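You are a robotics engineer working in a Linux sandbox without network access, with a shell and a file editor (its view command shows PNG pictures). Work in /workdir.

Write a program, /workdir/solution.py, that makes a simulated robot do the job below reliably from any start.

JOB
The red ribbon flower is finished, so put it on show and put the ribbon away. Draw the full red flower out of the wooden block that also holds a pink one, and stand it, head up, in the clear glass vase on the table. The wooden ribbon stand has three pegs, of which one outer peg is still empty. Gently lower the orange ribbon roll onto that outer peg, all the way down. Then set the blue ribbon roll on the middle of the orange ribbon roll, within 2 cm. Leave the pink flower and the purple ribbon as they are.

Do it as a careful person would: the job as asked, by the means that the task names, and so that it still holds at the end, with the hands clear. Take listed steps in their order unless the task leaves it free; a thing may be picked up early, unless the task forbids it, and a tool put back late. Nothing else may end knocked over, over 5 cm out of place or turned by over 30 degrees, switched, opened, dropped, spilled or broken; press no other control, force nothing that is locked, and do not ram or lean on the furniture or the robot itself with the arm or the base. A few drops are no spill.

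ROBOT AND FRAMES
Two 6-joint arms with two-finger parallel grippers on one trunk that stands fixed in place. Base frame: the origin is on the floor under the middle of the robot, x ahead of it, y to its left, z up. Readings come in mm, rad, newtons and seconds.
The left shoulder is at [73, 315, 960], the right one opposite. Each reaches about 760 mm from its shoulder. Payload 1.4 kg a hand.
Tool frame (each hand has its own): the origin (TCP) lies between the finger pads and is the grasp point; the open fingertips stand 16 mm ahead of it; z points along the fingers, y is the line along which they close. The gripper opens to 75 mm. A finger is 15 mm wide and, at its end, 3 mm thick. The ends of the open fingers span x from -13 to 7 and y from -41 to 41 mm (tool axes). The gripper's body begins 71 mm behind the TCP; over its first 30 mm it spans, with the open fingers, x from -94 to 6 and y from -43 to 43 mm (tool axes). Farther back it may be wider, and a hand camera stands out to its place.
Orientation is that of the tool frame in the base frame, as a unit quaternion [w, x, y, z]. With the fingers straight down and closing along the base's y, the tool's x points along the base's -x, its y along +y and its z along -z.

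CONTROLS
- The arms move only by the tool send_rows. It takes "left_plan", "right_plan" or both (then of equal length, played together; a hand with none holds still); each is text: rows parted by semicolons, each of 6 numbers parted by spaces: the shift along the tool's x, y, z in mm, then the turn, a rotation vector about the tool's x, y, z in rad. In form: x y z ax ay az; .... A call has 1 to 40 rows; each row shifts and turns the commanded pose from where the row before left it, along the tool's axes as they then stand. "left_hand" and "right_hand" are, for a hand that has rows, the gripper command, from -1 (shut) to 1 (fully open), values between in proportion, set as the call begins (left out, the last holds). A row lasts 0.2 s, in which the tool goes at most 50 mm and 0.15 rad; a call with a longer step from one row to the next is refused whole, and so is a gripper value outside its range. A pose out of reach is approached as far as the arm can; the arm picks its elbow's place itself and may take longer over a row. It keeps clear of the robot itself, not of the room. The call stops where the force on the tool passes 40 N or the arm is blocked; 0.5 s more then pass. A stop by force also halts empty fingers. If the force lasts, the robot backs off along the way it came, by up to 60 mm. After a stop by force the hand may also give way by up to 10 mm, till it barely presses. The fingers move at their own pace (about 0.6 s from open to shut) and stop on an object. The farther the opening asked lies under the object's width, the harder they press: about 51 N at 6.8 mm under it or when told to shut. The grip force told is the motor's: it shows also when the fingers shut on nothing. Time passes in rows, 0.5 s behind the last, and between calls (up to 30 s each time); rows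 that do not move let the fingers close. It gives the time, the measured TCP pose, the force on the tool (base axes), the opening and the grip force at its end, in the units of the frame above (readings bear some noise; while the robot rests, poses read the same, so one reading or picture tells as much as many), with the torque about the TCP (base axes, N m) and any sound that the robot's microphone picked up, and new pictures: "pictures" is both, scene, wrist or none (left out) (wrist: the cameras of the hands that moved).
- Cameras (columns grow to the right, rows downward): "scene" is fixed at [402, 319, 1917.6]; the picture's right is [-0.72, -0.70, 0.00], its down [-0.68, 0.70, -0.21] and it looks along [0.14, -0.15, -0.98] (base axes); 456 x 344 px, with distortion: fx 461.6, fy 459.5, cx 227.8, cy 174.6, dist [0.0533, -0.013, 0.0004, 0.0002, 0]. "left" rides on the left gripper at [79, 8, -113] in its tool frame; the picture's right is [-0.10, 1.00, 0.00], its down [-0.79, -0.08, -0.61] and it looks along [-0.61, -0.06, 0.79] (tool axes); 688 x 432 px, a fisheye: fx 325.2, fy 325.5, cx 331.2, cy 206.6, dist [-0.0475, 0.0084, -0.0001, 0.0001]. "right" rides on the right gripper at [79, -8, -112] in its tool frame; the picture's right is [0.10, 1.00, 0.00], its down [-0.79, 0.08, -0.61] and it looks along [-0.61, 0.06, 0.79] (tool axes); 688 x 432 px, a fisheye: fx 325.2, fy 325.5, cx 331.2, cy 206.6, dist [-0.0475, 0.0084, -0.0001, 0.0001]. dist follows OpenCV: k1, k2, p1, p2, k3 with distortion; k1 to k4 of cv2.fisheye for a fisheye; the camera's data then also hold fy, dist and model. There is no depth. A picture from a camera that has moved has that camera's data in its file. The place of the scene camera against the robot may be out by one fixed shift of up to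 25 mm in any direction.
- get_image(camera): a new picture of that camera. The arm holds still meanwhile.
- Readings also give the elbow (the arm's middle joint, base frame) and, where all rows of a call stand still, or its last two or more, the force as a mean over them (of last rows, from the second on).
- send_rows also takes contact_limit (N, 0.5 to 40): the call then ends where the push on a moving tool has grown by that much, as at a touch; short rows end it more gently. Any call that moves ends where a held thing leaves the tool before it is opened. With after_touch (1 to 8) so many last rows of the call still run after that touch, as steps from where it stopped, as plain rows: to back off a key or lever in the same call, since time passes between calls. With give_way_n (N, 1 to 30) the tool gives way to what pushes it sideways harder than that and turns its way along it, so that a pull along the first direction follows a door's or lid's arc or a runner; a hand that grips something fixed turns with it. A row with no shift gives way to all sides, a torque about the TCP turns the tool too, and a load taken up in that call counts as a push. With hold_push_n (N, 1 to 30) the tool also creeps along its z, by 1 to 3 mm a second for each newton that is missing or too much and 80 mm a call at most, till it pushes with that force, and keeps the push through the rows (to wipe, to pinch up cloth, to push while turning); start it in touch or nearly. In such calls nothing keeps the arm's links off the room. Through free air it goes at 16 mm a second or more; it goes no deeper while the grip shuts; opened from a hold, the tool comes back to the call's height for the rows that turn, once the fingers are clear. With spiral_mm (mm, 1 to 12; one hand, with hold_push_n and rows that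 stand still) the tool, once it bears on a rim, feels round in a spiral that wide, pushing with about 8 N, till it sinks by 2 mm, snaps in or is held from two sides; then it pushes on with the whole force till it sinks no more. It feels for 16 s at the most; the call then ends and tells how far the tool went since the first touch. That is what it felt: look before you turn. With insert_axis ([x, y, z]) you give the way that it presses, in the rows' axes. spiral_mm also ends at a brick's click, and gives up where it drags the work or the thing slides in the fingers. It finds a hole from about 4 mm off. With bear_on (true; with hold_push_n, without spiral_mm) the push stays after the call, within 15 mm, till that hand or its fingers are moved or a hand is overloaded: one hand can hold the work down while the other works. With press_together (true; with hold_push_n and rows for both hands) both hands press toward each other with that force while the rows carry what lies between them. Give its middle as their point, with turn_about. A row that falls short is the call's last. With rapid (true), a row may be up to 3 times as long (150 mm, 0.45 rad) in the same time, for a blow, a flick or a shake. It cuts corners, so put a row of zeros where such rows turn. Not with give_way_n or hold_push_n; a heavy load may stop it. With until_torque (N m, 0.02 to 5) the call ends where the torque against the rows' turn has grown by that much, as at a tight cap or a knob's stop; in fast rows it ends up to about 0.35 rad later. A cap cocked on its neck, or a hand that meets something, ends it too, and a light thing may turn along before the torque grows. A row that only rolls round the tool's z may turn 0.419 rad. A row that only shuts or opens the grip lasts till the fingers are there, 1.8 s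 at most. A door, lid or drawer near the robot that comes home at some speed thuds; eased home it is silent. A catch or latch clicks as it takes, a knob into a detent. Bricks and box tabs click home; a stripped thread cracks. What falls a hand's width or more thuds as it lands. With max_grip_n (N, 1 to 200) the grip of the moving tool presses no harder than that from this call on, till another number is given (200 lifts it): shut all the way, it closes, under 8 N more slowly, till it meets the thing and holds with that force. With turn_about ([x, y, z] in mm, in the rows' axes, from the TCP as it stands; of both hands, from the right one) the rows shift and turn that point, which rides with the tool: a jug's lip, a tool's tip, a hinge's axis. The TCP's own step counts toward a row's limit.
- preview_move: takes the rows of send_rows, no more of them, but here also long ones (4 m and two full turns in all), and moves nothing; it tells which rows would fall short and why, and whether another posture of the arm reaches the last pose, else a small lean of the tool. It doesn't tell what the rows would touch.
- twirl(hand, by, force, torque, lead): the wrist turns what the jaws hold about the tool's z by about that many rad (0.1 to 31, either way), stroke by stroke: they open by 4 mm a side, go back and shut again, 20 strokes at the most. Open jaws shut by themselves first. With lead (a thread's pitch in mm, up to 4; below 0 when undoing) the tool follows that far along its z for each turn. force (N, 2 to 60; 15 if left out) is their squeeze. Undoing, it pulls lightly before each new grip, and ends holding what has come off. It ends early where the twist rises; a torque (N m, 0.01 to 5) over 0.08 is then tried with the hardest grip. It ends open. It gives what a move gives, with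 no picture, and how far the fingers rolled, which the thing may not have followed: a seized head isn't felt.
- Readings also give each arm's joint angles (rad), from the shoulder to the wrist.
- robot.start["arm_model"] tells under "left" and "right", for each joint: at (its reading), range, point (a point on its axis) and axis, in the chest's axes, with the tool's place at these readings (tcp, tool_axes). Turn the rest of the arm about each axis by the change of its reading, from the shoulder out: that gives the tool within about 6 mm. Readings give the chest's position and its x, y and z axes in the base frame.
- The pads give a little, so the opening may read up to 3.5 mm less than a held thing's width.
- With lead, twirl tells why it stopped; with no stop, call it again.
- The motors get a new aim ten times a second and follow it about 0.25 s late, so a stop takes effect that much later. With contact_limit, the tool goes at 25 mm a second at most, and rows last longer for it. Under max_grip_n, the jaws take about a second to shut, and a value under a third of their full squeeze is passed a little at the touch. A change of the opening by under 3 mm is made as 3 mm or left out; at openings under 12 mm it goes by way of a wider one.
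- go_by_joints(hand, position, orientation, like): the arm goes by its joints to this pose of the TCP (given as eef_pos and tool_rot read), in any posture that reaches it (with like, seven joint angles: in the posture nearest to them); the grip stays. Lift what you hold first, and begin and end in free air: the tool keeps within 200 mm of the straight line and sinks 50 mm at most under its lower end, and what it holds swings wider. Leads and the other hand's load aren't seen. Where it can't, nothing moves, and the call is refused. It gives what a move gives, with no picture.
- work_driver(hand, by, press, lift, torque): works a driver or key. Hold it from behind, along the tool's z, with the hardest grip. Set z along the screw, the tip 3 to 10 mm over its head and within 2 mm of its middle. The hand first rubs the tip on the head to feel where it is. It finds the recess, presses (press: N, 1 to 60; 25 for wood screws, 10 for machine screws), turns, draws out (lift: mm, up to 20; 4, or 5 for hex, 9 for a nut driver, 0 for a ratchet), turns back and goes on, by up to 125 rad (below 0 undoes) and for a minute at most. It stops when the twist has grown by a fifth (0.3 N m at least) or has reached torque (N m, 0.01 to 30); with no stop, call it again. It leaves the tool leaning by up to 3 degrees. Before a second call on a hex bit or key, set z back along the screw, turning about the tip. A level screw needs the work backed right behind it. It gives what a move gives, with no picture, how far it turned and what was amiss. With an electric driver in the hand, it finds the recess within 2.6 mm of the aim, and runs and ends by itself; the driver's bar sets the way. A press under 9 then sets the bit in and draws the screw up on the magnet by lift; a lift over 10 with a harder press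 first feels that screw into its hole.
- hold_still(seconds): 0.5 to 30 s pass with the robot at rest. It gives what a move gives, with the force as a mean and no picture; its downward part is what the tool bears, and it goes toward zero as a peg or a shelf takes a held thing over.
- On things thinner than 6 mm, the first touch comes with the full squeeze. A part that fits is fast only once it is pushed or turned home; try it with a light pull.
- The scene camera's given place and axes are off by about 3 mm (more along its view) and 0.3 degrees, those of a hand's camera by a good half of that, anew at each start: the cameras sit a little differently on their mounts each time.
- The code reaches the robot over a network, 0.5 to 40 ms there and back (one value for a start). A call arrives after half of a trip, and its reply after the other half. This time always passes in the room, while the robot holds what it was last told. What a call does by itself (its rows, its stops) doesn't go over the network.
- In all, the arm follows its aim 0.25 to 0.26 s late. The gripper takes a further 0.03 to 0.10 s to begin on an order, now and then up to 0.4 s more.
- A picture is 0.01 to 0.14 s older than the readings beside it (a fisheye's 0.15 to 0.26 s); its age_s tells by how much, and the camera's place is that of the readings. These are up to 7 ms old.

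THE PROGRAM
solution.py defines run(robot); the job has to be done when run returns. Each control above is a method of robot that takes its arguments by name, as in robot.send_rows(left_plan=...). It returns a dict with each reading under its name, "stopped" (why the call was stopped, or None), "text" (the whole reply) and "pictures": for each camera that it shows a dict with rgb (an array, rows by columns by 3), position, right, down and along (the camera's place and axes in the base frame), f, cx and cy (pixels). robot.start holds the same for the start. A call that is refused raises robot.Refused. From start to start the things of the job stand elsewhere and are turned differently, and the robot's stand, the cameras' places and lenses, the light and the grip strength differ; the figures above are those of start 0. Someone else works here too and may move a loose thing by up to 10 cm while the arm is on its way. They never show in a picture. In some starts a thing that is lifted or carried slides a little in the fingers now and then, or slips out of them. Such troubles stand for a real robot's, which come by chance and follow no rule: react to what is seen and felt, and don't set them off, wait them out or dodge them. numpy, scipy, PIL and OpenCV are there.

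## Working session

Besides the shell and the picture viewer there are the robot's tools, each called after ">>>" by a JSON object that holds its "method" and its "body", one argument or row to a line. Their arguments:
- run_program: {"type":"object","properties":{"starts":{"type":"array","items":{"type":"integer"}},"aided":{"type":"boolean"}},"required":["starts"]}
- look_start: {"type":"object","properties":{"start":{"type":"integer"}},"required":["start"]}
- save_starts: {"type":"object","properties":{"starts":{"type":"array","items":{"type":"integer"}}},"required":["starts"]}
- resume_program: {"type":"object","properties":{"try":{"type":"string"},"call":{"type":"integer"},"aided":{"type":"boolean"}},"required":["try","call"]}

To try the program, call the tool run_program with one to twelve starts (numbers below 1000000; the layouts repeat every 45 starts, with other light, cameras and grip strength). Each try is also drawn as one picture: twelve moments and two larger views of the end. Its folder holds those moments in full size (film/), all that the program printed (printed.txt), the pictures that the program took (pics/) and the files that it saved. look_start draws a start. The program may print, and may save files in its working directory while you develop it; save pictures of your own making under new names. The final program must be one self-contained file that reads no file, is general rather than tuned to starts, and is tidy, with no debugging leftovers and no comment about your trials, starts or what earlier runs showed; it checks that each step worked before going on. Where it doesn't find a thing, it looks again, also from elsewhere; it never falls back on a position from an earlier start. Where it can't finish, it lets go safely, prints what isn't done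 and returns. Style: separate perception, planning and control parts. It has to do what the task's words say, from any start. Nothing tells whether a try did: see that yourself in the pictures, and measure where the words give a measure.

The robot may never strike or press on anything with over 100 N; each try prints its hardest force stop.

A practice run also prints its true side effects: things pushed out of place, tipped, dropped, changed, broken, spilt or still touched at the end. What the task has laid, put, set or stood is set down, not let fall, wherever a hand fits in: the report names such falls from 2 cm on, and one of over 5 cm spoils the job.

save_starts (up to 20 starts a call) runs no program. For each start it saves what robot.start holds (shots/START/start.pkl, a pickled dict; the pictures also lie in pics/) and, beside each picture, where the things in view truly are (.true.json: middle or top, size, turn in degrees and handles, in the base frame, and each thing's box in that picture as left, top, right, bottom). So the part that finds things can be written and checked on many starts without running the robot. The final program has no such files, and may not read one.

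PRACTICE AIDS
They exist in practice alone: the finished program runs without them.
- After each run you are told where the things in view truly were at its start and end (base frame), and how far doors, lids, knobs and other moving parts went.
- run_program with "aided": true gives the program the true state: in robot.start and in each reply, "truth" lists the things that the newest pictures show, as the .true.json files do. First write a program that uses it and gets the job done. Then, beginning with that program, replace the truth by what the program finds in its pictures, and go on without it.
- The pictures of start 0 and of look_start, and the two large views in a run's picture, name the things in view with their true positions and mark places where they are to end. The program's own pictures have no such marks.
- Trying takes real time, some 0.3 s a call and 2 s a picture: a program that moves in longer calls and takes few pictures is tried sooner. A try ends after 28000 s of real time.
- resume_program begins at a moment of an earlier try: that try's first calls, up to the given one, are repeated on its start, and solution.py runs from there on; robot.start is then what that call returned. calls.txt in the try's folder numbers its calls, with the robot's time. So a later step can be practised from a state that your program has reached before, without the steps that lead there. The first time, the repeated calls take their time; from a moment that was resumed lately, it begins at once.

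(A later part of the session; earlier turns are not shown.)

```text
truly, at the end (base frame, mm): finished flower middle [523.0, 129.0, 858.0], turned 5.0 degrees; glass vase middle [510.0, 120.0, 825.0], turned -14.0 degrees; ribbon roll middle [629.0, -216.0, 788.0], turned 43.0 degrees; third ribbon stand peg top [629.0, -215.0, 776.0], turned -90.0 degrees; ribbon roll middle [630.0, -216.0, 814.0], turned 174.0 degrees; glued petal middle [454.0, 256.0, 954.0], its own corners [[465.0, 253.0, 949.0], [458.0, 268.0, 962.0], [443.0, 261.0, 962.0], [450.0, 246.0, 949.0]], 85% lying open; glued petal middle [439.0, 233.0, 954.0], its own corners [[446.0, 241.0, 949.0], [431.0, 243.0, 963.0], [428.0, 226.0, 962.0], [445.0, 224.0, 949.0]], 85% lying open; glued petal middle [466.0, 250.0, 966.0], its own corners [[474.0, 247.0, 959.0], [473.0, 253.0, 979.0], [457.0, 253.0, 978.0], [458.0, 246.0, 958.0]], 42% lying open; glued petal middle [446.0, 230.0, 965.0], its own corners [[450.0, 238.0, 958.0], [443.0, 238.0, 977.0], [443.0, 222.0, 977.0], [450.0, 222.0, 958.0]], 44% lying open; glued petal middle [483.0, 253.0, 955.0], its own corners [[486.0, 242.0, 951.0], [495.0, 255.0, 965.0], [481.0, 265.0, 964.0], [473.0, 252.0, 950.0]], 78% lying open; glued petal middle [451.0, 206.0, 954.0], its own corners [[448.0, 216.0, 948.0], [439.0, 204.0, 963.0], [453.0, 194.0, 963.0], [462.0, 208.0, 950.0]], 82% lying open; glued petal middle [465.0, 211.0, 966.0], its own corners [[457.0, 214.0, 958.0], [456.0, 208.0, 978.0], [472.0, 207.0, 979.0], [474.0, 213.0, 959.0]], 39% lying open; glued petal middle [486.0, 230.0, 967.0], its own corners [[483.0, 222.0, 959.0], [489.0, 222.0, 979.0], [488.0, 238.0, 979.0], [483.0, 238.0, 959.0]], 38% lying open; finished flower middle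 [471.0, 230.0, 868.0], turned -90.0 degrees; glued petal middle [495.0, 226.0, 956.0], its own corners [[487.0, 219.0, 950.0], [502.0, 217.0, 965.0], [504.0, 233.0, 966.0], [490.0, 235.0, 950.0]], 80% lying open; glued petal middle [476.0, 204.0, 955.0], its own corners [[466.0, 207.0, 950.0], [471.0, 192.0, 964.0], [487.0, 198.0, 965.0], [482.0, 213.0, 951.0]], 81% lying open

start 87: the program ran to its end; ended at 233 s after 145 calls; force stops 0; side effects: none; picture: runs/028_start87/film.png
truly, at the start (base frame, mm): finished flower middle [571.0, 380.0, 868.0], turned -90.0 degrees; glass vase middle [448.0, 264.0, 825.0], turned -32.0 degrees; ribbon roll middle [534.0, -195.0, 772.0], turned -43.0 degrees; third ribbon stand peg top [580.0, -65.0, 776.0], turned -90.0 degrees; ribbon roll middle [417.0, 84.0, 772.0], turned 141.0 degrees; glued petal middle [405.0, 406.0, 954.0], its own corners [[415.0, 403.0, 949.0], [408.0, 418.0, 962.0], [393.0, 411.0, 962.0], [400.0, 396.0, 949.0]], 84% lying open; ribbon end middle [550.0, -177.0, 773.0], its own corners [[559.0, -208.0, 760.0], [522.0, -162.0, 760.0], [522.0, -162.0, 785.0], [559.0, -208.0, 785.0]], 15% lying open; glued petal middle [389.0, 383.0, 954.0], its own corners [[396.0, 391.0, 949.0], [381.0, 393.0, 963.0], [379.0, 376.0, 962.0], [395.0, 374.0, 949.0]], 84% lying open; glued petal middle [416.0, 400.0, 966.0], its own corners [[424.0, 397.0, 959.0], [423.0, 403.0, 979.0], [407.0, 403.0, 978.0], [408.0, 396.0, 958.0]], 42% lying open; finished flower middle [421.0, 380.0, 868.0], turned -90.0 degrees; glued petal middle [433.0, 403.0, 955.0], its own corners [[436.0, 392.0, 951.0], [445.0, 405.0, 965.0], [432.0, 415.0, 964.0], [423.0, 402.0, 950.0]], 78% lying open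; glued petal middle [396.0, 380.0, 965.0], its own corners [[400.0, 388.0, 958.0], [393.0, 388.0, 977.0], [393.0, 372.0, 977.0], [400.0, 372.0, 958.0]], 44% lying open; glued petal middle [401.0, 356.0, 954.0], its own corners [[398.0, 366.0, 948.0], [389.0, 354.0, 963.0], [403.0, 344.0, 963.0], [412.0, 358.0, 950.0]], 82% lying open; glued petal middle [436.0, 380.0, 967.0], its own corners [[433.0, 372.0, 959.0], [439.0, 372.0, 979.0], [438.0, 388.0, 979.0], [433.0, 388.0, 959.0]], 37% lying open; glued petal middle [415.0, 361.0, 966.0], its own corners [[407.0, 364.0, 958.0], [406.0, 358.0, 978.0], [422.0, 357.0, 979.0], [424.0, 363.0, 959.0]], 38% lying open; glued petal middle [445.0, 376.0, 956.0], its own corners [[437.0, 369.0, 950.0], [452.0, 367.0, 965.0], [454.0, 383.0, 966.0], [440.0, 385.0, 950.0]], 80% lying open
truly, at the end (base frame, mm): finished flower middle [463.0, 271.0, 858.0], turned 0.0 degrees; glass vase middle [448.0, 263.0, 825.0], turned -32.0 degrees; ribbon roll middle [581.0, -64.0, 788.0], turned -61.0 degrees; third ribbon stand peg top [581.0, -65.0, 776.0], turned -90.0 degrees; ribbon roll middle [582.0, -65.0, 813.0], turned 129.0 degrees; glued petal middle [389.0, 383.0, 954.0], its own corners [[396.0, 391.0, 949.0], [381.0, 393.0, 963.0], [378.0, 376.0, 962.0], [395.0, 374.0, 949.0]], 84% lying open; glued petal middle [404.0, 406.0, 954.0], its own corners [[415.0, 403.0, 949.0], [408.0, 418.0, 962.0], [393.0, 411.0, 962.0], [400.0, 396.0, 949.0]], 85% lying open; glued petal middle [396.0, 380.0, 965.0], its own corners [[400.0, 388.0, 958.0], [393.0, 388.0, 977.0], [393.0, 372.0, 977.0], [400.0, 372.0, 958.0]], 44% lying open; glued petal middle [416.0, 400.0, 966.0], its own corners [[424.0, 397.0, 959.0], [423.0, 403.0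, 979.0], [407.0, 402.0, 978.0], [408.0, 396.0, 958.0]], 42% lying open; glued petal middle [401.0, 356.0, 954.0], its own corners [[398.0, 366.0, 948.0], [389.0, 354.0, 963.0], [403.0, 344.0, 963.0], [412.0, 358.0, 950.0]], 83% lying open; glued petal middle [415.0, 361.0, 966.0], its own corners [[407.0, 364.0, 958.0], [406.0, 358.0, 978.0], [422.0, 357.0, 979.0], [424.0, 363.0, 959.0]], 39% lying open; glued petal middle [433.0, 403.0, 955.0], its own corners [[436.0, 392.0, 951.0], [445.0, 405.0, 965.0], [431.0, 415.0, 964.0], [423.0, 402.0, 950.0]], 78% lying open; glued petal middle [436.0, 380.0, 967.0], its own corners [[433.0, 372.0, 959.0], [439.0, 372.0, 979.0], [438.0, 388.0, 979.0], [433.0, 388.0, 959.0]], 37% lying open; glued petal middle [426.0, 354.0, 955.0], its own corners [[416.0, 357.0, 950.0], [421.0, 342.0, 964.0], [437.0, 348.0, 965.0], [432.0, 363.0, 951.0]], 80% lying open; finished flower middle [421.0, 380.0, 868.0], turned -90.0 degrees; glued petal middle [445.0, 376.0, 956.0], its own corners [[437.0, 369.0, 950.0], [452.0, 367.0, 965.0], [454.0, 383.0, 966.0], [440.0, 385.0, 950.0]], 80% lying open

start 88: the program ran to its end; ended at 247 s after 155 calls; force stops 0; side effects: none; picture: runs/028_start88/film.png
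truly, at the start (base frame, mm): finished flower middle [621.0, 230.0, 868.0], turned -90.0 degrees; glass vase middle [622.0, 101.0, 825.0], turned -160.0 degrees; ribbon roll middle [478.0, -168.0, 772.0], turned -53.0 degrees; third ribbon stand peg top [630.0, -215.0, 776.0], turned -90.0 degrees; ribbon roll middle [540.0, -86.0, 772.0], turned 10.0 degrees; glued petal middle [439.0, 233.0, 954.0], its own corners [[446.0, 241.0, 949.0], [431.0, 243.0, 963.0], [429.0, 226.0, 962.0], [445.0, 224.0, 949.0]], 84% lying open; glued petal middle [455.0, 256.0, 954.0], its own corners [[465.0, 253.0, 949.0], [458.0, 268.0, 962.0], [443.0, 261.0, 962.0], [450.0, 246.0, 949.0]], 84% lying open; glued petal middle [446.0, 230.0, 965.0], its own corners [[450.0, 238.0, 958.0], [443.0, 238.0, 977.0], [443.0, 222.0, 977.0], [450.0, 222.0, 958.0]], 44% lying open; finished flower middle [471.0, 230.0, 868.0], turned -90.0 degrees; glued petal middle [451.0, 206.0, 954.0], its own corners [[448.0, 216.0, 948.0], [439.0, 204.0, 963.0], [453.0, 194.0, 963.0], [462.0, 208.0, 950.0]], 82% lying open; glued petal middle [466.0, 250.0, 966.0], its own corners [[474.0, 247.0, 959.0], [473.0, 253.0, 979.0], [457.0, 253.0, 978.0], [458.0, 246.0, 958.0]], 42% lying open; glued petal middle [483.0, 253.0, 955.0], its own corners [[486.0, 242.0, 951.0], [495.0, 255.0, 965.0], [482.0, 265.0, 964.0], [473.0, 252.0, 950.0]], 78% lying open; glued petal middle [465.0, 211.0, 966.0], its own corners [[457.0, 214.0, 958.0], [456.0, 208.0, 978.0], [472.0, 207.0, 979.0], [474.0, 213.0, 959.0]], 38% lying open; glued petal middle [476.0, 204.0, 955.0], its own corners [[466.0, 207.0, 950.0], [471.0, 192.0, 964.0], [487.0, 198.0, 965.0], [482.0, 213.0, 951.0]], 81% lying open; ribbon end middle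 [497.0, -153.0, 773.0], its own corners [[500.0, -185.0, 760.0], [471.0, -134.0, 760.0], [471.0, -134.0, 785.0], [500.0, -185.0, 785.0]], 16% lying open; glued petal middle [486.0, 230.0, 967.0], its own corners [[483.0, 222.0, 959.0], [489.0, 222.0, 979.0], [488.0, 238.0, 979.0], [483.0, 238.0, 959.0]], 37% lying open
truly, at the end (base frame, mm): finished flower middle [638.0, 96.0, 858.0], turned -23.0 degrees; glass vase middle [622.0, 101.0, 825.0], turned -161.0 degrees; ribbon roll middle [631.0, -214.0, 788.0], turned -62.0 degrees; third ribbon stand peg top [631.0, -215.0, 776.0], turned -90.0 degrees; ribbon roll middle [632.0, -216.0, 813.0], turned 18.0 degrees; glued petal middle [455.0, 256.0, 954.0], its own corners [[465.0, 253.0, 949.0], [458.0, 268.0, 962.0], [443.0, 261.0, 962.0], [450.0, 246.0, 949.0]], 85% lying open; glued petal middle [439.0, 233.0, 954.0], its own corners [[446.0, 241.0, 949.0], [431.0, 243.0, 963.0], [429.0, 226.0, 962.0], [445.0, 224.0, 949.0]], 84% lying open; glued petal middle [466.0, 250.0, 966.0], its own corners [[474.0, 247.0, 959.0], [473.0, 253.0, 979.0], [457.0, 253.0, 978.0], [458.0, 246.0, 958.0]], 42% lying open; glued petal middle [446.0, 230.0, 965.0], its own corners [[450.0, 238.0, 958.0], [443.0, 238.0, 977.0], [443.0, 222.0, 977.0], [450.0, 222.0, 958.0]], 44% lying open; glued petal middle [483.0, 253.0, 955.0], its own corners [[486.0, 242.0, 951.0], [495.0, 255.0, 965.0], [482.0, 265.0, 964.0], [473.0, 252.0, 950.0]], 78% lying open; glued petal middle [451.0, 206.0, 954.0], its own corners [[448.0, 216.0, 948.0], [439.0, 204.0, 963.0], [453.0, 194.0, 963.0], [462.0, 208.0, 950.0]], 82% lying open; glued petal middle [465.0, 211.0, 966.0], its own corners [[457.0, 214.0, 958.0], [456.0, 208.0, 978.0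], [472.0, 207.0, 979.0], [474.0, 213.0, 959.0]], 38% lying open; glued petal middle [486.0, 230.0, 967.0], its own corners [[483.0, 222.0, 959.0], [489.0, 222.0, 979.0], [488.0, 238.0, 979.0], [483.0, 238.0, 959.0]], 37% lying open; finished flower middle [471.0, 230.0, 868.0], turned -90.0 degrees; glued petal middle [495.0, 226.0, 956.0], its own corners [[487.0, 219.0, 950.0], [502.0, 217.0, 965.0], [504.0, 233.0, 966.0], [490.0, 235.0, 950.0]], 80% lying open; glued petal middle [476.0, 204.0, 955.0], its own corners [[466.0, 207.0, 950.0], [471.0, 192.0, 964.0], [487.0, 198.0, 965.0], [482.0, 213.0, 951.0]], 81% lying open

start 89: the program ran to its end; ended at 225 s after 133 calls; force stops 0; side effects: none; picture: runs/028_start89/film.png
truly, at the start (base frame, mm): finished flower middle [521.0, 330.0, 868.0], turned -90.0 degrees; glass vase middle [374.0, 117.0, 825.0], turned 108.0 degrees; ribbon roll middle [369.0, -228.0, 772.0], turned -132.0 degrees; third ribbon stand peg top [530.0, -115.0, 776.0], turned -90.0 degrees; ribbon roll middle [375.0, -1.0, 772.0], turned -146.0 degrees; ribbon end middle [388.0, -244.0, 773.0], its own corners [[357.0, -253.0, 760.0], [401.0, -215.0, 760.0], [401.0, -215.0, 785.0], [357.0, -253.0, 785.0]], 14% lying open; glued petal middle [355.0, 356.0, 954.0], its own corners [[365.0, 353.0, 949.0], [358.0, 368.0, 962.0], [343.0, 361.0, 962.0], [350.0, 346.0, 949.0]], 84% lying open; glued petal middle [383.0, 353.0, 955.0], its own corners [[386.0, 342.0, 951.0], [395.0, 355.0, 965.0], [382.0, 365.0, 964.0], [373.0, 352.0, 950.0]], 78% lying open; glued petal middle [366.0, 350.0, 966.0], its own corners [[374.0, 347.0, 959.0], [373.0, 353.0, 979.0], [357.0, 353.0, 978.0], [358.0, 346.0,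 958.0]], 42% lying open; finished flower middle [371.0, 330.0, 868.0], turned -90.0 degrees; glued petal middle [339.0, 333.0, 954.0], its own corners [[346.0, 341.0, 949.0], [331.0, 343.0, 963.0], [329.0, 326.0, 962.0], [345.0, 324.0, 949.0]], 84% lying open; glued petal middle [346.0, 330.0, 965.0], its own corners [[350.0, 338.0, 958.0], [343.0, 338.0, 977.0], [343.0, 322.0, 977.0], [350.0, 322.0, 958.0]], 44% lying open; glued petal middle [386.0, 330.0, 967.0], its own corners [[383.0, 322.0, 959.0], [389.0, 322.0, 979.0], [388.0, 338.0, 979.0], [383.0, 338.0, 959.0]], 37% lying open; glued petal middle [395.0, 326.0, 956.0], its own corners [[387.0, 319.0, 950.0], [402.0, 317.0, 965.0], [404.0, 333.0, 966.0], [390.0, 335.0, 950.0]], 80% lying open; glued petal middle [351.0, 306.0, 954.0], its own corners [[348.0, 316.0, 948.0], [339.0, 304.0, 963.0], [353.0, 294.0, 963.0], [362.0, 308.0, 950.0]], 82% lying open; glued petal middle [365.0, 311.0, 966.0], its own corners [[357.0, 314.0, 958.0], [356.0, 308.0, 978.0], [372.0, 307.0, 979.0], [374.0, 313.0, 959.0]], 38% lying open
truly, at the end (base frame, mm): finished flower middle [389.0, 125.0, 858.0], turned -9.0 degrees; glass vase middle [375.0, 118.0, 825.0], turned 109.0 degrees; ribbon roll middle [529.0, -116.0, 788.0], turned -95.0 degrees; third ribbon stand peg top [530.0, -115.0, 776.0], turned -90.0 degrees; ribbon roll middle [529.0, -116.0, 813.0], turned 180.0 degrees; glued petal middle [354.0, 356.0, 954.0], its own corners [[365.0, 353.0, 949.0], [358.0, 368.0, 962.0], [343.0, 361.0, 962.0], [350.0, 346.0, 949.0]], 86% lying open; glued petal middle [339.0, 333.0, 954.0], its own corners [[346.0, 341.0, 949.0], [331.0, 343.0, 963.0], [328.0, 326.0, 962.0], [345.0, 324.0, 949.0]], 85% lying open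; glued petal middle [366.0, 350.0, 966.0], its own corners [[374.0, 347.0, 959.0], [373.0, 353.0, 979.0], [357.0, 352.0, 978.0], [358.0, 346.0, 958.0]], 42% lying open; glued petal middle [346.0, 330.0, 965.0], its own corners [[350.0, 338.0, 958.0], [343.0, 338.0, 977.0], [343.0, 322.0, 977.0], [350.0, 322.0, 958.0]], 44% lying open; glued petal middle [383.0, 353.0, 955.0], its own corners [[386.0, 342.0, 951.0], [395.0, 355.0, 965.0], [381.0, 365.0, 964.0], [373.0, 352.0, 950.0]], 78% lying open; glued petal middle [351.0, 306.0, 954.0], its own corners [[348.0, 316.0, 948.0], [339.0, 304.0, 963.0], [353.0, 294.0, 963.0], [362.0, 308.0, 950.0]], 83% lying open; glued petal middle [386.0, 330.0, 967.0], its own corners [[383.0, 322.0, 959.0], [389.0, 322.0, 979.0], [388.0, 338.0, 979.0], [383.0, 338.0, 959.0]], 37% lying open; glued petal middle [365.0, 311.0, 966.0], its own corners [[357.0, 314.0, 958.0], [356.0, 308.0, 978.0], [372.0, 307.0, 979.0], [374.0, 313.0, 959.0]], 39% lying open; glued petal middle [394.0, 326.0, 956.0], its own corners [[387.0, 319.0, 950.0], [402.0, 317.0, 965.0], [404.0, 333.0, 966.0], [390.0, 335.0, 950.0]], 80% lying open; finished flower middle [371.0, 330.0, 868.0], turned -90.0 degrees; glued petal middle [376.0, 304.0, 955.0], its own corners [[366.0, 307.0, 950.0], [371.0, 292.0, 964.0], [386.0, 298.0, 965.0], [382.0, 313.0, 951.0]], 81% lying open

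start 90: the program ran to its end; ended at 429 s after 273 calls; force stops 0; side effects: none; picture: runs/028_start90/film.png
truly, at the start (base frame, mm): finished flower middle [671.0, 480.0, 868.0], turned -90.0 degrees; glass vase middle [564.0, 234.0, 825.0], turned -84.0 degrees; ribbon roll middle [576.0, -68.0, 772.0], turned -24.0 degrees; third ribbon stand peg top [680.0, 35.0, 776.0], turned -90.0 degrees; ribbon roll middle [544.0, 133.0, 772.0], turned -34.0 degrees; glued petal middle [489.0, 483.0, 954.0], its own corners [[496.0, 491.0, 949.0], [481.0, 493.0, 963.0], [479.0, 476.0, 962.0], [495.0, 474.0, 949.0]], 84% lying open; glued petal middle [505.0, 506.0, 954.0], its own corners [[515.0, 503.0, 949.0], [508.0, 518.0, 962.0], [493.0, 511.0, 962.0], [500.0, 496.0, 949.0]], 84% lying open; glued petal middle [496.0, 480.0, 965.0], its own corners [[500.0, 488.0, 958.0], [493.0, 488.0, 977.0], [493.0, 472.0, 977.0], [500.0, 472.0, 958.0]], 44% lying open; glued petal middle [516.0, 500.0, 966.0], its own corners [[524.0, 497.0, 959.0], [523.0, 503.0, 979.0], [507.0, 503.0, 978.0], [508.0, 496.0, 958.0]], 42% lying open; finished flower middle [521.0, 480.0, 868.0], turned -90.0 degrees; glued petal middle [501.0, 456.0, 954.0], its own corners [[498.0, 466.0, 948.0], [489.0, 454.0, 963.0], [503.0, 444.0, 963.0], [512.0, 458.0, 950.0]], 82% lying open; glued petal middle [533.0, 503.0, 955.0], its own corners [[536.0, 492.0, 951.0], [545.0, 505.0, 965.0], [532.0, 515.0, 964.0], [523.0, 502.0, 950.0]], 78% lying open; glued petal middle [515.0, 461.0, 966.0], its own corners [[507.0, 464.0, 958.0], [506.0, 458.0, 978.0], [522.0, 457.0, 979.0], [524.0, 463.0, 959.0]], 38% lying open; glued petal middle [536.0, 480.0, 967.0], its own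 corners [[533.0, 472.0, 959.0], [539.0, 472.0, 979.0], [538.0, 488.0, 979.0], [533.0, 488.0, 959.0]], 37% lying open; glued petal middle [526.0, 454.0, 955.0], its own corners [[516.0, 457.0, 950.0], [521.0, 442.0, 964.0], [537.0, 448.0, 965.0], [532.0, 463.0, 951.0]], 81% lying open; glued petal middle [545.0, 476.0, 956.0], its own corners [[537.0, 469.0, 950.0], [552.0, 467.0, 965.0], [554.0, 483.0, 966.0], [540.0, 485.0, 950.0]], 80% lying open
truly, at the end (base frame, mm): finished flower middle [580.0, 232.0, 858.0], turned -160.0 degrees; glass vase middle [564.0, 234.0, 825.0], turned -84.0 degrees; ribbon roll middle [570.0, -67.0, 773.0], turned -3.0 degrees; third ribbon stand peg top [698.0, 30.0, 776.0], turned -86.0 degrees; ribbon roll middle [544.0, 133.0, 772.0], turned -34.0 degrees; glued petal middle [487.0, 484.0, 953.0], its own corners [[495.0, 492.0, 948.0], [479.0, 493.0, 962.0], [477.0, 477.0, 962.0], [493.0, 475.0, 949.0]], 82% lying open; glued petal middle [499.0, 457.0, 954.0], its own corners [[496.0, 467.0, 948.0], [487.0, 455.0, 963.0], [501.0, 445.0, 963.0], [510.0, 458.0, 950.0]], 79% lying open; glued petal middle [503.0, 507.0, 953.0], its own corners [[514.0, 504.0, 949.0], [506.0, 519.0, 962.0], [491.0, 512.0, 961.0], [498.0, 497.0, 949.0]], 85% lying open; glued petal middle [514.0, 500.0, 966.0], its own corners [[523.0, 497.0, 959.0], [522.0, 504.0, 978.0], [505.0, 503.0, 978.0], [506.0, 497.0, 958.0]], 42% lying open; glued petal middle [524.0, 455.0, 956.0], its own corners [[514.0, 458.0, 950.0], [519.0, 443.0, 964.0], [535.0, 449.0, 965.0], [530.0, 464.0, 951.0]], 79% lying open; glued petal middle [534.0, 481.0, 967.0], its own corners [[531.0, 473.0, 959.0], [537.0, 473.0, 979.0], [536.0, 489.0, 979.0], [531.0, 489.0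, 959.0]], 39% lying open; glued petal middle [532.0, 503.0, 955.0], its own corners [[534.0, 493.0, 951.0], [543.0, 506.0, 965.0], [530.0, 515.0, 964.0], [521.0, 503.0, 950.0]], 81% lying open; finished flower middle [519.0, 480.0, 868.0], turned -90.0 degrees; glued petal middle [543.0, 477.0, 956.0], its own corners [[535.0, 469.0, 950.0], [550.0, 467.0, 965.0], [552.0, 484.0, 966.0], [538.0, 486.0, 950.0]], 75% lying open; flower stand middle [599.0, 480.0, 785.0], turned -90.0 degrees
Trouble: the orange roll does not go down the peg
Trouble: neither arm reaches both the orange roll and the peg
Trouble: neither arm reaches both the orange roll and the peg
Trouble: neither arm reaches both the orange roll and the peg
Not done: the orange and the blue roll are not on the peg.

start 91: the program ran to its end; ended at 251 s after 148 calls; force stops 0; side effects: none; picture: runs/028_start91/film.png
truly, at the start (base frame, mm): finished flower middle [571.0, 180.0, 868.0], turned -90.0 degrees; glass vase middle [522.0, 49.0, 825.0], turned 7.0 degrees; ribbon roll middle [483.0, -401.0, 772.0], turned -131.0 degrees; third ribbon stand peg top [580.0, -265.0, 776.0], turned -90.0 degrees; ribbon roll middle [483.0, -111.0, 772.0], turned -130.0 degrees; glued petal middle [405.0, 206.0, 954.0], its own corners [[415.0, 203.0, 949.0], [408.0, 218.0, 962.0], [393.0, 211.0, 962.0], [400.0, 196.0, 949.0]], 84% lying open; finished flower middle [421.0, 180.0, 868.0], turned -90.0 degrees; glued petal middle [433.0, 203.0, 955.0], its own corners [[436.0, 192.0, 951.0], [445.0, 205.0, 965.0], [432.0, 215.0, 964.0], [423.0, 202.0, 950.0]], 78% lying open; glued petal middle [416.0, 200.0, 966.0], its own corners [[424.0, 197.0, 959.0], [423.0, 203.0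, 979.0], [407.0, 203.0, 978.0], [408.0, 196.0, 958.0]], 42% lying open; glued petal middle [389.0, 183.0, 954.0], its own corners [[396.0, 191.0, 949.0], [381.0, 193.0, 963.0], [379.0, 176.0, 962.0], [395.0, 174.0, 949.0]], 84% lying open; glued petal middle [396.0, 180.0, 965.0], its own corners [[400.0, 188.0, 958.0], [393.0, 188.0, 977.0], [393.0, 172.0, 977.0], [400.0, 172.0, 958.0]], 44% lying open; glued petal middle [436.0, 180.0, 967.0], its own corners [[433.0, 172.0, 959.0], [439.0, 172.0, 979.0], [438.0, 188.0, 979.0], [433.0, 188.0, 959.0]], 37% lying open; glued petal middle [445.0, 176.0, 956.0], its own corners [[437.0, 169.0, 950.0], [452.0, 167.0, 965.0], [454.0, 183.0, 966.0], [440.0, 185.0, 950.0]], 80% lying open; glued petal middle [401.0, 156.0, 954.0], its own corners [[398.0, 166.0, 948.0], [389.0, 154.0, 963.0], [403.0, 144.0, 963.0], [412.0, 158.0, 950.0]], 82% lying open; glued petal middle [415.0, 161.0, 966.0], its own corners [[407.0, 164.0, 958.0], [406.0, 158.0, 978.0], [422.0, 157.0, 979.0], [424.0, 163.0, 959.0]], 38% lying open; glued petal middle [426.0, 154.0, 955.0], its own corners [[416.0, 157.0, 950.0], [421.0, 142.0, 964.0], [437.0, 148.0, 965.0], [432.0, 163.0, 951.0]], 81% lying open
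truly, at the end (base frame, mm): finished flower middle [538.0, 48.0, 858.0], turned -14.0 degrees; glass vase middle [522.0, 49.0, 825.0], turned 7.0 degrees; ribbon roll middle [579.0, -265.0, 788.0], turned -78.0 degrees; third ribbon stand peg top [580.0, -265.0, 776.0], turned -90.0 degrees; ribbon roll middle [581.0, -264.0, 813.0], turned -71.0 degrees; glued petal middle [403.0, 205.0, 954.0], its own corners [[414.0, 202.0, 950.0], [406.0, 217.0, 962.0], [391.0, 210.0, 962.0], [399.0, 195.0, 949.0]], 86% lying open; glued petal middle [414.0, 199.0, 966.0], its own corners [[423.0, 196.0, 959.0], [422.0, 202.0, 979.0], [405.0, 202.0, 978.0], [406.0, 195.0, 958.0]], 39% lying open; glued petal middle [387.0, 182.0, 954.0], its own corners [[395.0, 190.0, 949.0], [379.0, 192.0, 963.0], [377.0, 175.0, 962.0], [393.0, 173.0, 949.0]], 84% lying open; glued petal middle [395.0, 179.0, 965.0], its own corners [[398.0, 188.0, 958.0], [392.0, 187.0, 977.0], [391.0, 171.0, 977.0], [398.0, 171.0, 958.0]], 43% lying open; glued petal middle [432.0, 202.0, 956.0], its own corners [[435.0, 191.0, 951.0], [443.0, 204.0, 965.0], [430.0, 214.0, 965.0], [422.0, 202.0, 950.0]], 79% lying open; glued petal middle [400.0, 155.0, 954.0], its own corners [[396.0, 165.0, 948.0], [388.0, 153.0, 963.0], [401.0, 143.0, 963.0], [411.0, 157.0, 950.0]], 80% lying open; glued petal middle [413.0, 160.0, 966.0], its own corners [[406.0, 164.0, 958.0], [404.0, 157.0, 978.0], [421.0, 157.0, 979.0], [422.0, 162.0, 959.0]], 38% lying open; finished flower middle [419.0, 180.0, 868.0], turned -90.0 degrees; glued petal middle [443.0, 175.0, 956.0], its own corners [[436.0, 168.0, 950.0], [450.0, 166.0, 965.0], [452.0, 182.0, 966.0], [438.0, 185.0, 950.0]], 78% lying open; glued petal middle [425.0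, 153.0, 955.0], its own corners [[415.0, 156.0, 950.0], [420.0, 142.0, 964.0], [435.0, 148.0, 965.0], [431.0, 162.0, 951.0]], 78% lying open

start 92: the program ran to its end; ended at 228 s after 135 calls; force stops 0; side effects: none; picture: runs/028_start92/film.png
truly, at the start (base frame, mm): finished flower middle [621.0, 330.0, 868.0], turned -90.0 degrees; glass vase middle [641.0, 175.0, 825.0], turned -75.0 degrees; ribbon roll middle [458.0, -218.0, 772.0], turned -93.0 degrees; third ribbon stand peg top [630.0, -115.0, 776.0], turned -90.0 degrees; ribbon roll middle [496.0, 25.0, 772.0], turned 95.0 degrees; glued petal middle [439.0, 333.0, 954.0], its own corners [[446.0, 341.0, 949.0], [431.0, 343.0, 963.0], [429.0, 326.0, 962.0], [445.0, 324.0, 949.0]], 84% lying open; glued petal middle [446.0, 330.0, 965.0], its own corners [[450.0, 338.0, 958.0], [443.0, 338.0, 977.0], [443.0, 322.0, 977.0], [450.0, 322.0, 958.0]], 44% lying open; finished flower middle [471.0, 330.0, 868.0], turned -90.0 degrees; ribbon end middle [483.0, -219.0, 773.0], its own corners [[464.0, -245.0, 760.0], [475.0, -188.0, 760.0], [475.0, -188.0, 785.0], [464.0, -245.0, 785.0]], 16% lying open; glued petal middle [455.0, 356.0, 954.0], its own corners [[465.0, 353.0, 949.0], [458.0, 368.0, 962.0], [443.0, 361.0, 962.0], [450.0, 346.0, 949.0]], 84% lying open; glued petal middle [476.0, 304.0, 955.0], its own corners [[466.0, 307.0, 950.0], [471.0, 292.0, 964.0], [487.0, 298.0, 965.0], [482.0, 313.0, 951.0]], 81% lying open; glued petal middle [466.0, 350.0, 966.0], its own corners [[474.0, 347.0, 959.0], [473.0, 353.0, 979.0], [457.0, 353.0, 978.0], [458.0, 346.0, 958.0]], 42% lying open; glued petal middle [483.0, 353.0, 955.0], its own corners [[486.0, 342.0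, 951.0], [495.0, 355.0, 965.0], [482.0, 365.0, 964.0], [473.0, 352.0, 950.0]], 78% lying open; glued petal middle [486.0, 330.0, 967.0], its own corners [[483.0, 322.0, 959.0], [489.0, 322.0, 979.0], [488.0, 338.0, 979.0], [483.0, 338.0, 959.0]], 37% lying open; glued petal middle [495.0, 326.0, 956.0], its own corners [[487.0, 319.0, 950.0], [502.0, 317.0, 965.0], [504.0, 333.0, 966.0], [490.0, 335.0, 950.0]], 80% lying open; flower stand middle [550.0, 330.0, 785.0], turned -90.0 degrees
truly, at the end (base frame, mm): finished flower middle [657.0, 172.0, 858.0], turned -46.0 degrees; glass vase middle [641.0, 176.0, 825.0], turned -74.0 degrees; ribbon roll middle [630.0, -114.0, 788.0], turned -76.0 degrees; third ribbon stand peg top [630.0, -115.0, 776.0], turned -90.0 degrees; ribbon roll middle [630.0, -117.0, 813.0], turned 115.0 degrees; glued petal middle [438.0, 333.0, 954.0], its own corners [[446.0, 341.0, 949.0], [430.0, 343.0, 963.0], [428.0, 326.0, 962.0], [444.0, 324.0, 949.0]], 84% lying open; glued petal middle [454.0, 356.0, 954.0], its own corners [[465.0, 353.0, 949.0], [457.0, 368.0, 962.0], [442.0, 361.0, 962.0], [450.0, 346.0, 949.0]], 83% lying open; glued petal middle [446.0, 330.0, 965.0], its own corners [[449.0, 338.0, 958.0], [443.0, 338.0, 977.0], [442.0, 322.0, 977.0], [449.0, 322.0, 958.0]], 44% lying open; glued petal middle [465.0, 350.0, 966.0], its own corners [[474.0, 346.0, 959.0], [473.0, 353.0, 979.0], [456.0, 352.0, 978.0], [457.0, 346.0, 958.0]], 42% lying open; glued petal middle [450.0, 306.0, 954.0], its own corners [[447.0, 316.0, 948.0], [439.0, 304.0, 963.0], [452.0, 294.0, 963.0], [461.0, 308.0, 950.0]], 82% lying open; glued petal middle [483.0, 352.0, 955.0], its own corners [[486.0, 342.0, 951.0], [494.0, 355.0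, 965.0], [481.0, 364.0, 964.0], [473.0, 352.0, 950.0]], 78% lying open; glued petal middle [464.0, 311.0, 966.0], its own corners [[456.0, 314.0, 958.0], [455.0, 308.0, 978.0], [472.0, 307.0, 979.0], [473.0, 313.0, 959.0]], 37% lying open; glued petal middle [485.0, 330.0, 967.0], its own corners [[482.0, 322.0, 959.0], [488.0, 322.0, 979.0], [487.0, 338.0, 979.0], [482.0, 338.0, 959.0]], 38% lying open; finished flower middle [470.0, 330.0, 868.0], turned -90.0 degrees; glued petal middle [475.0, 304.0, 955.0], its own corners [[466.0, 307.0, 950.0], [470.0, 292.0, 964.0], [486.0, 298.0, 965.0], [481.0, 313.0, 951.0]], 80% lying open; glued petal middle [494.0, 326.0, 956.0], its own corners [[487.0, 319.0, 950.0], [501.0, 317.0, 965.0], [503.0, 333.0, 966.0], [489.0, 335.0, 950.0]], 77% lying open

start 93: the program ran to its end; ended at 272 s after 160 calls; force stops 0; side effects: none; picture: runs/028_start93/film.png
truly, at the start (base frame, mm): finished flower middle [621.0, 230.0, 868.0], turned -90.0 degrees; glass vase middle [631.0, 123.0, 825.0], turned -15.0 degrees; ribbon roll middle [530.0, -298.0, 772.0], turned 159.0 degrees; third ribbon stand peg top [630.0, -215.0, 776.0], turned -90.0 degrees; ribbon roll middle [506.0, -80.0, 772.0], turned -158.0 degrees; glued petal middle [439.0, 233.0, 954.0], its own corners [[446.0, 241.0, 949.0], [431.0, 243.0, 963.0], [429.0, 226.0, 962.0], [445.0, 224.0, 949.0]], 84% lying open; ribbon end middle [522.0, -321.0, 773.0], its own corners [[502.0, -295.0, 760.0], [554.0, -323.0, 760.0], [554.0, -324.0, 785.0], [502.0, -295.0, 785.0]], 14% lying open; glued petal middle [455.0, 256.0, 954.0], its own corners [[465.0, 253.0, 949.0], [458.0, 268.0, 962.0], [443.0, 261.0, 962.0], [450.0,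 246.0, 949.0]], 84% lying open; glued petal middle [446.0, 230.0, 965.0], its own corners [[450.0, 238.0, 958.0], [443.0, 238.0, 977.0], [443.0, 222.0, 977.0], [450.0, 222.0, 958.0]], 44% lying open; finished flower middle [471.0, 230.0, 868.0], turned -90.0 degrees; glued petal middle [451.0, 206.0, 954.0], its own corners [[448.0, 216.0, 948.0], [439.0, 204.0, 963.0], [453.0, 194.0, 963.0], [462.0, 208.0, 950.0]], 82% lying open; glued petal middle [466.0, 250.0, 966.0], its own corners [[474.0, 247.0, 959.0], [473.0, 253.0, 979.0], [457.0, 253.0, 978.0], [458.0, 246.0, 958.0]], 42% lying open; glued petal middle [483.0, 253.0, 955.0], its own corners [[486.0, 242.0, 951.0], [495.0, 255.0, 965.0], [482.0, 265.0, 964.0], [473.0, 252.0, 950.0]], 78% lying open; glued petal middle [465.0, 211.0, 966.0], its own corners [[457.0, 214.0, 958.0], [456.0, 208.0, 978.0], [472.0, 207.0, 979.0], [474.0, 213.0, 959.0]], 38% lying open; glued petal middle [476.0, 204.0, 955.0], its own corners [[466.0, 207.0, 950.0], [471.0, 192.0, 964.0], [487.0, 198.0, 965.0], [482.0, 213.0, 951.0]], 81% lying open; glued petal middle [486.0, 230.0, 967.0], its own corners [[483.0, 222.0, 959.0], [489.0, 222.0, 979.0], [488.0, 238.0, 979.0], [483.0, 238.0, 959.0]], 37% lying open
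truly, at the end (base frame, mm): finished flower middle [643.0, 134.0, 858.0], turned -17.0 degrees; glass vase middle [631.0, 123.0, 825.0], turned -15.0 degrees; ribbon roll middle [631.0, -215.0, 788.0], turned -136.0 degrees; third ribbon stand peg top [631.0, -216.0, 776.0], turned -90.0 degrees; ribbon roll middle [631.0, -217.0, 814.0], turned -164.0 degrees; glued petal middle [454.0, 256.0, 954.0], its own corners [[465.0, 253.0, 949.0], [458.0, 268.0, 962.0], [443.0, 261.0, 962.0], [450.0, 246.0, 949.0]], 86% lying open; glued petal middle [439.0, 233.0, 954.0], its own corners [[446.0, 241.0, 949.0], [431.0, 243.0, 963.0], [428.0, 226.0, 962.0], [445.0, 224.0, 949.0]], 86% lying open; glued petal middle [466.0, 250.0, 966.0], its own corners [[474.0, 247.0, 959.0], [473.0, 253.0, 979.0], [457.0, 253.0, 978.0], [458.0, 246.0, 958.0]], 42% lying open; glued petal middle [446.0, 230.0, 965.0], its own corners [[450.0, 238.0, 958.0], [443.0, 238.0, 977.0], [443.0, 222.0, 977.0], [450.0, 222.0, 958.0]], 44% lying open; glued petal middle [483.0, 253.0, 955.0], its own corners [[486.0, 242.0, 951.0], [495.0, 255.0, 965.0], [481.0, 265.0, 964.0], [473.0, 252.0, 950.0]], 78% lying open; glued petal middle [451.0, 206.0, 954.0], its own corners [[448.0, 216.0, 948.0], [439.0, 204.0, 963.0], [453.0, 194.0, 963.0], [462.0, 208.0, 950.0]], 83% lying open; glued petal middle [486.0, 230.0, 967.0], its own corners [[483.0, 222.0, 959.0], [489.0, 222.0, 979.0], [488.0, 238.0, 979.0], [483.0, 238.0, 959.0]], 38% lying open; glued petal middle [465.0, 211.0, 966.0], its own corners [[457.0, 214.0, 958.0], [456.0, 208.0, 978.0], [472.0, 207.0, 979.0], [474.0, 213.0, 959.0]], 39% lying open; finished flower middle [470.0, 230.0, 868.0], turned -90.0 degrees; glued petal middle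 [495.0, 226.0, 956.0], its own corners [[487.0, 219.0, 950.0], [502.0, 217.0, 965.0], [504.0, 233.0, 966.0], [490.0, 235.0, 950.0]], 80% lying open; glued petal middle [476.0, 204.0, 955.0], its own corners [[466.0, 207.0, 950.0], [471.0, 192.0, 964.0], [487.0, 198.0, 965.0], [482.0, 213.0, 951.0]], 81% lying open

start 94: the program ran to its end; ended at 234 s after 133 calls; force stops 0; side effects: none; picture: runs/028_start94/film.png
truly, at the start (base frame, mm): finished flower middle [521.0, 330.0, 868.0], turned -90.0 degrees; glass vase middle [551.0, 219.0, 825.0], turned 145.0 degrees; ribbon roll middle [487.0, -242.0, 772.0], turned 167.0 degrees; third ribbon stand peg top [530.0, -115.0, 776.0], turned -90.0 degrees; ribbon roll middle [374.0, 12.0, 772.0], turned -75.0 degrees; ribbon end middle [482.0, -266.0, 773.0], its own corners [[459.0, -244.0, 760.0], [514.0, -264.0, 760.0], [514.0, -264.0, 785.0], [459.0, -244.0, 785.0]], 16% lying open; glued petal middle [355.0, 356.0, 954.0], its own corners [[365.0, 353.0, 949.0], [358.0, 368.0, 962.0], [343.0, 361.0, 962.0], [350.0, 346.0, 949.0]], 84% lying open; glued petal middle [383.0, 353.0, 955.0], its own corners [[386.0, 342.0, 951.0], [395.0, 355.0, 965.0], [382.0, 365.0, 964.0], [373.0, 352.0, 950.0]], 78% lying open; glued petal middle [366.0, 350.0, 966.0], its own corners [[374.0, 347.0, 959.0], [373.0, 353.0, 979.0], [357.0, 353.0, 978.0], [358.0, 346.0, 958.0]], 42% lying open; glued petal middle [339.0, 333.0, 954.0], its own corners [[346.0, 341.0, 949.0], [331.0, 343.0, 963.0], [329.0, 326.0, 962.0], [345.0, 324.0, 949.0]], 84% lying open; finished flower middle [371.0, 330.0, 868.0], turned -90.0 degrees; glued petal middle [346.0, 330.0, 965.0], its own corners [[350.0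, 338.0, 958.0], [343.0, 338.0, 977.0], [343.0, 322.0, 977.0], [350.0, 322.0, 958.0]], 44% lying open; glued petal middle [386.0, 330.0, 967.0], its own corners [[383.0, 322.0, 959.0], [389.0, 322.0, 979.0], [388.0, 338.0, 979.0], [383.0, 338.0, 959.0]], 37% lying open; glued petal middle [395.0, 326.0, 956.0], its own corners [[387.0, 319.0, 950.0], [402.0, 317.0, 965.0], [404.0, 333.0, 966.0], [390.0, 335.0, 950.0]], 80% lying open; glued petal middle [351.0, 306.0, 954.0], its own corners [[348.0, 316.0, 948.0], [339.0, 304.0, 963.0], [353.0, 294.0, 963.0], [362.0, 308.0, 950.0]], 82% lying open; glued petal middle [365.0, 311.0, 966.0], its own corners [[357.0, 314.0, 958.0], [356.0, 308.0, 978.0], [372.0, 307.0, 979.0], [374.0, 313.0, 959.0]], 38% lying open
truly, at the end (base frame, mm): finished flower middle [567.0, 221.0, 858.0], turned -26.0 degrees; glass vase middle [551.0, 219.0, 825.0], turned 145.0 degrees; ribbon roll middle [530.0, -114.0, 788.0], turned -133.0 degrees; third ribbon stand peg top [530.0, -115.0, 776.0], turned -90.0 degrees; ribbon roll middle [530.0, -114.0, 814.0], turned -52.0 degrees; glued petal middle [355.0, 356.0, 954.0], its own corners [[365.0, 353.0, 949.0], [358.0, 368.0, 962.0], [343.0, 361.0, 962.0], [350.0, 346.0, 949.0]], 85% lying open; glued petal middle [339.0, 333.0, 954.0], its own corners [[346.0, 341.0, 949.0], [331.0, 343.0, 963.0], [329.0, 326.0, 962.0], [345.0, 324.0, 949.0]], 84% lying open; glued petal middle [366.0, 350.0, 966.0], its own corners [[374.0, 347.0, 959.0], [373.0, 353.0, 979.0], [357.0, 353.0, 978.0], [358.0, 346.0, 958.0]], 42% lying open; glued petal middle [346.0, 330.0, 965.0], its own corners [[350.0, 338.0, 958.0], [343.0, 338.0, 977.0], [343.0, 322.0, 977.0], [350.0, 322.0, 958.0]],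 44% lying open; glued petal middle [383.0, 353.0, 955.0], its own corners [[386.0, 342.0, 951.0], [395.0, 355.0, 965.0], [382.0, 365.0, 964.0], [373.0, 352.0, 950.0]], 78% lying open; glued petal middle [351.0, 306.0, 954.0], its own corners [[348.0, 316.0, 948.0], [339.0, 304.0, 963.0], [353.0, 294.0, 963.0], [362.0, 308.0, 950.0]], 82% lying open; glued petal middle [386.0, 330.0, 967.0], its own corners [[383.0, 322.0, 959.0], [389.0, 322.0, 979.0], [388.0, 338.0, 979.0], [383.0, 338.0, 959.0]], 37% lying open; glued petal middle [365.0, 311.0, 966.0], its own corners [[357.0, 314.0, 958.0], [356.0, 308.0, 978.0], [372.0, 307.0, 979.0], [374.0, 313.0, 959.0]], 38% lying open; glued petal middle [395.0, 326.0, 956.0], its own corners [[387.0, 319.0, 950.0], [402.0, 317.0, 965.0], [404.0, 333.0, 966.0], [390.0, 335.0, 950.0]], 80% lying open; finished flower middle [371.0, 330.0, 868.0], turned -90.0 degrees; glued petal middle [376.0, 304.0, 955.0], its own corners [[366.0, 307.0, 950.0], [371.0, 292.0, 964.0], [387.0, 298.0, 965.0], [382.0, 313.0, 951.0]], 81% lying open

start 95: the program ran to its end; ended at 225 s after 131 calls; force stops 0; side effects: none; picture: runs/028_start95/film.png
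truly, at the start (base frame, mm): finished flower middle [521.0, 130.0, 868.0], turned -90.0 degrees; glass vase middle [485.0, 7.0, 825.0], turned 132.0 degrees; ribbon roll middle [406.0, -371.0, 772.0], turned 114.0 degrees; third ribbon stand peg top [530.0, -315.0, 776.0], turned -90.0 degrees; ribbon roll middle [364.0, -237.0, 772.0], turned -8.0 degrees; ribbon end middle [388.0, -223.0, 773.0], its own corners [[393.0, -241.0, 760.0], [379.0, -207.0, 760.0], [378.0, -207.0, 785.0], [393.0, -241.0, 785.0]], 18% lying open; ribbon end middle [384.0, -382.0, 773.0], its own corners [[388.0, -349.0, 760.0], [405.0, -406.0, 760.0], [405.0, -406.0, 785.0], [388.0, -349.0, 785.0]], 15% lying open; glued petal middle [383.0, 153.0, 955.0], its own corners [[386.0, 142.0, 951.0], [395.0, 155.0, 965.0], [382.0, 165.0, 964.0], [373.0, 152.0, 950.0]], 78% lying open; glued petal middle [355.0, 156.0, 954.0], its own corners [[365.0, 153.0, 949.0], [358.0, 168.0, 962.0], [343.0, 161.0, 962.0], [350.0, 146.0, 949.0]], 84% lying open; finished flower middle [371.0, 130.0, 868.0], turned -90.0 degrees; glued petal middle [366.0, 150.0, 966.0], its own corners [[374.0, 147.0, 959.0], [373.0, 153.0, 979.0], [357.0, 153.0, 978.0], [358.0, 146.0, 958.0]], 42% lying open; glued petal middle [395.0, 126.0, 956.0], its own corners [[387.0, 119.0, 950.0], [402.0, 117.0, 965.0], [404.0, 133.0, 966.0], [390.0, 135.0, 950.0]], 80% lying open; ribbon stand middle [530.0, -230.0, 807.0], turned -90.0 degrees; glued petal middle [386.0, 130.0, 967.0], its own corners [[383.0, 122.0, 959.0], [389.0, 122.0, 979.0], [388.0, 138.0, 979.0], [383.0, 138.0, 959.0]], 37% lying open; glued petal middle [339.0, 133.0, 954.0], its own corners [[346.0, 141.0, 949.0], [331.0, 143.0, 963.0], [329.0, 126.0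, 962.0], [345.0, 124.0, 949.0]], 84% lying open; glued petal middle [505.0, 156.0, 953.0], its own corners [[515.0, 153.0, 949.0], [508.0, 168.0, 962.0], [493.0, 161.0, 961.0], [500.0, 147.0, 948.0]], 86% lying open
truly, at the end (base frame, mm): finished flower middle [499.0, 14.0, 858.0], turned -6.0 degrees; glass vase middle [485.0, 7.0, 825.0], turned 132.0 degrees; ribbon roll middle [532.0, -316.0, 788.0], turned 125.0 degrees; third ribbon stand peg top [530.0, -315.0, 776.0], turned -90.0 degrees; ribbon roll middle [531.0, -316.0, 813.0], turned 17.0 degrees; glued petal middle [354.0, 156.0, 954.0], its own corners [[365.0, 153.0, 949.0], [357.0, 168.0, 962.0], [342.0, 161.0, 962.0], [350.0, 146.0, 949.0]], 83% lying open; glued petal middle [365.0, 150.0, 966.0], its own corners [[374.0, 147.0, 959.0], [373.0, 153.0, 979.0], [356.0, 152.0, 978.0], [357.0, 146.0, 958.0]], 43% lying open; glued petal middle [383.0, 153.0, 955.0], its own corners [[386.0, 142.0, 951.0], [394.0, 155.0, 965.0], [381.0, 164.0, 964.0], [372.0, 152.0, 950.0]], 78% lying open; glued petal middle [338.0, 133.0, 954.0], its own corners [[346.0, 141.0, 949.0], [330.0, 142.0, 963.0], [328.0, 126.0, 962.0], [344.0, 124.0, 949.0]], 84% lying open; glued petal middle [346.0, 130.0, 965.0], its own corners [[349.0, 138.0, 958.0], [343.0, 138.0, 977.0], [342.0, 122.0, 977.0], [349.0, 122.0, 958.0]], 44% lying open; glued petal middle [385.0, 130.0, 967.0], its own corners [[382.0, 122.0, 959.0], [388.0, 122.0, 979.0], [387.0, 138.0, 979.0], [382.0, 138.0, 959.0]], 39% lying open; ribbon end middle [509.0, -330.0, 789.0], its own corners [[510.0, -298.0, 776.0], [533.0, -351.0, 776.0], [533.0, -351.0, 801.0], [510.0, -298.0, 801.0]], 16% lying open; glued petal middle [394.0, 126.0, 956.0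], its own corners [[387.0, 119.0, 950.0], [401.0, 117.0, 965.0], [403.0, 133.0, 966.0], [389.0, 135.0, 950.0]], 77% lying open; finished flower middle [370.0, 130.0, 868.0], turned -90.0 degrees; glued petal middle [364.0, 111.0, 966.0], its own corners [[357.0, 114.0, 958.0], [355.0, 108.0, 978.0], [372.0, 107.0, 979.0], [373.0, 113.0, 959.0]], 38% lying open; glued petal middle [351.0, 106.0, 954.0], its own corners [[347.0, 116.0, 948.0], [339.0, 104.0, 963.0], [352.0, 94.0, 963.0], [362.0, 108.0, 950.0]], 84% lying open
```

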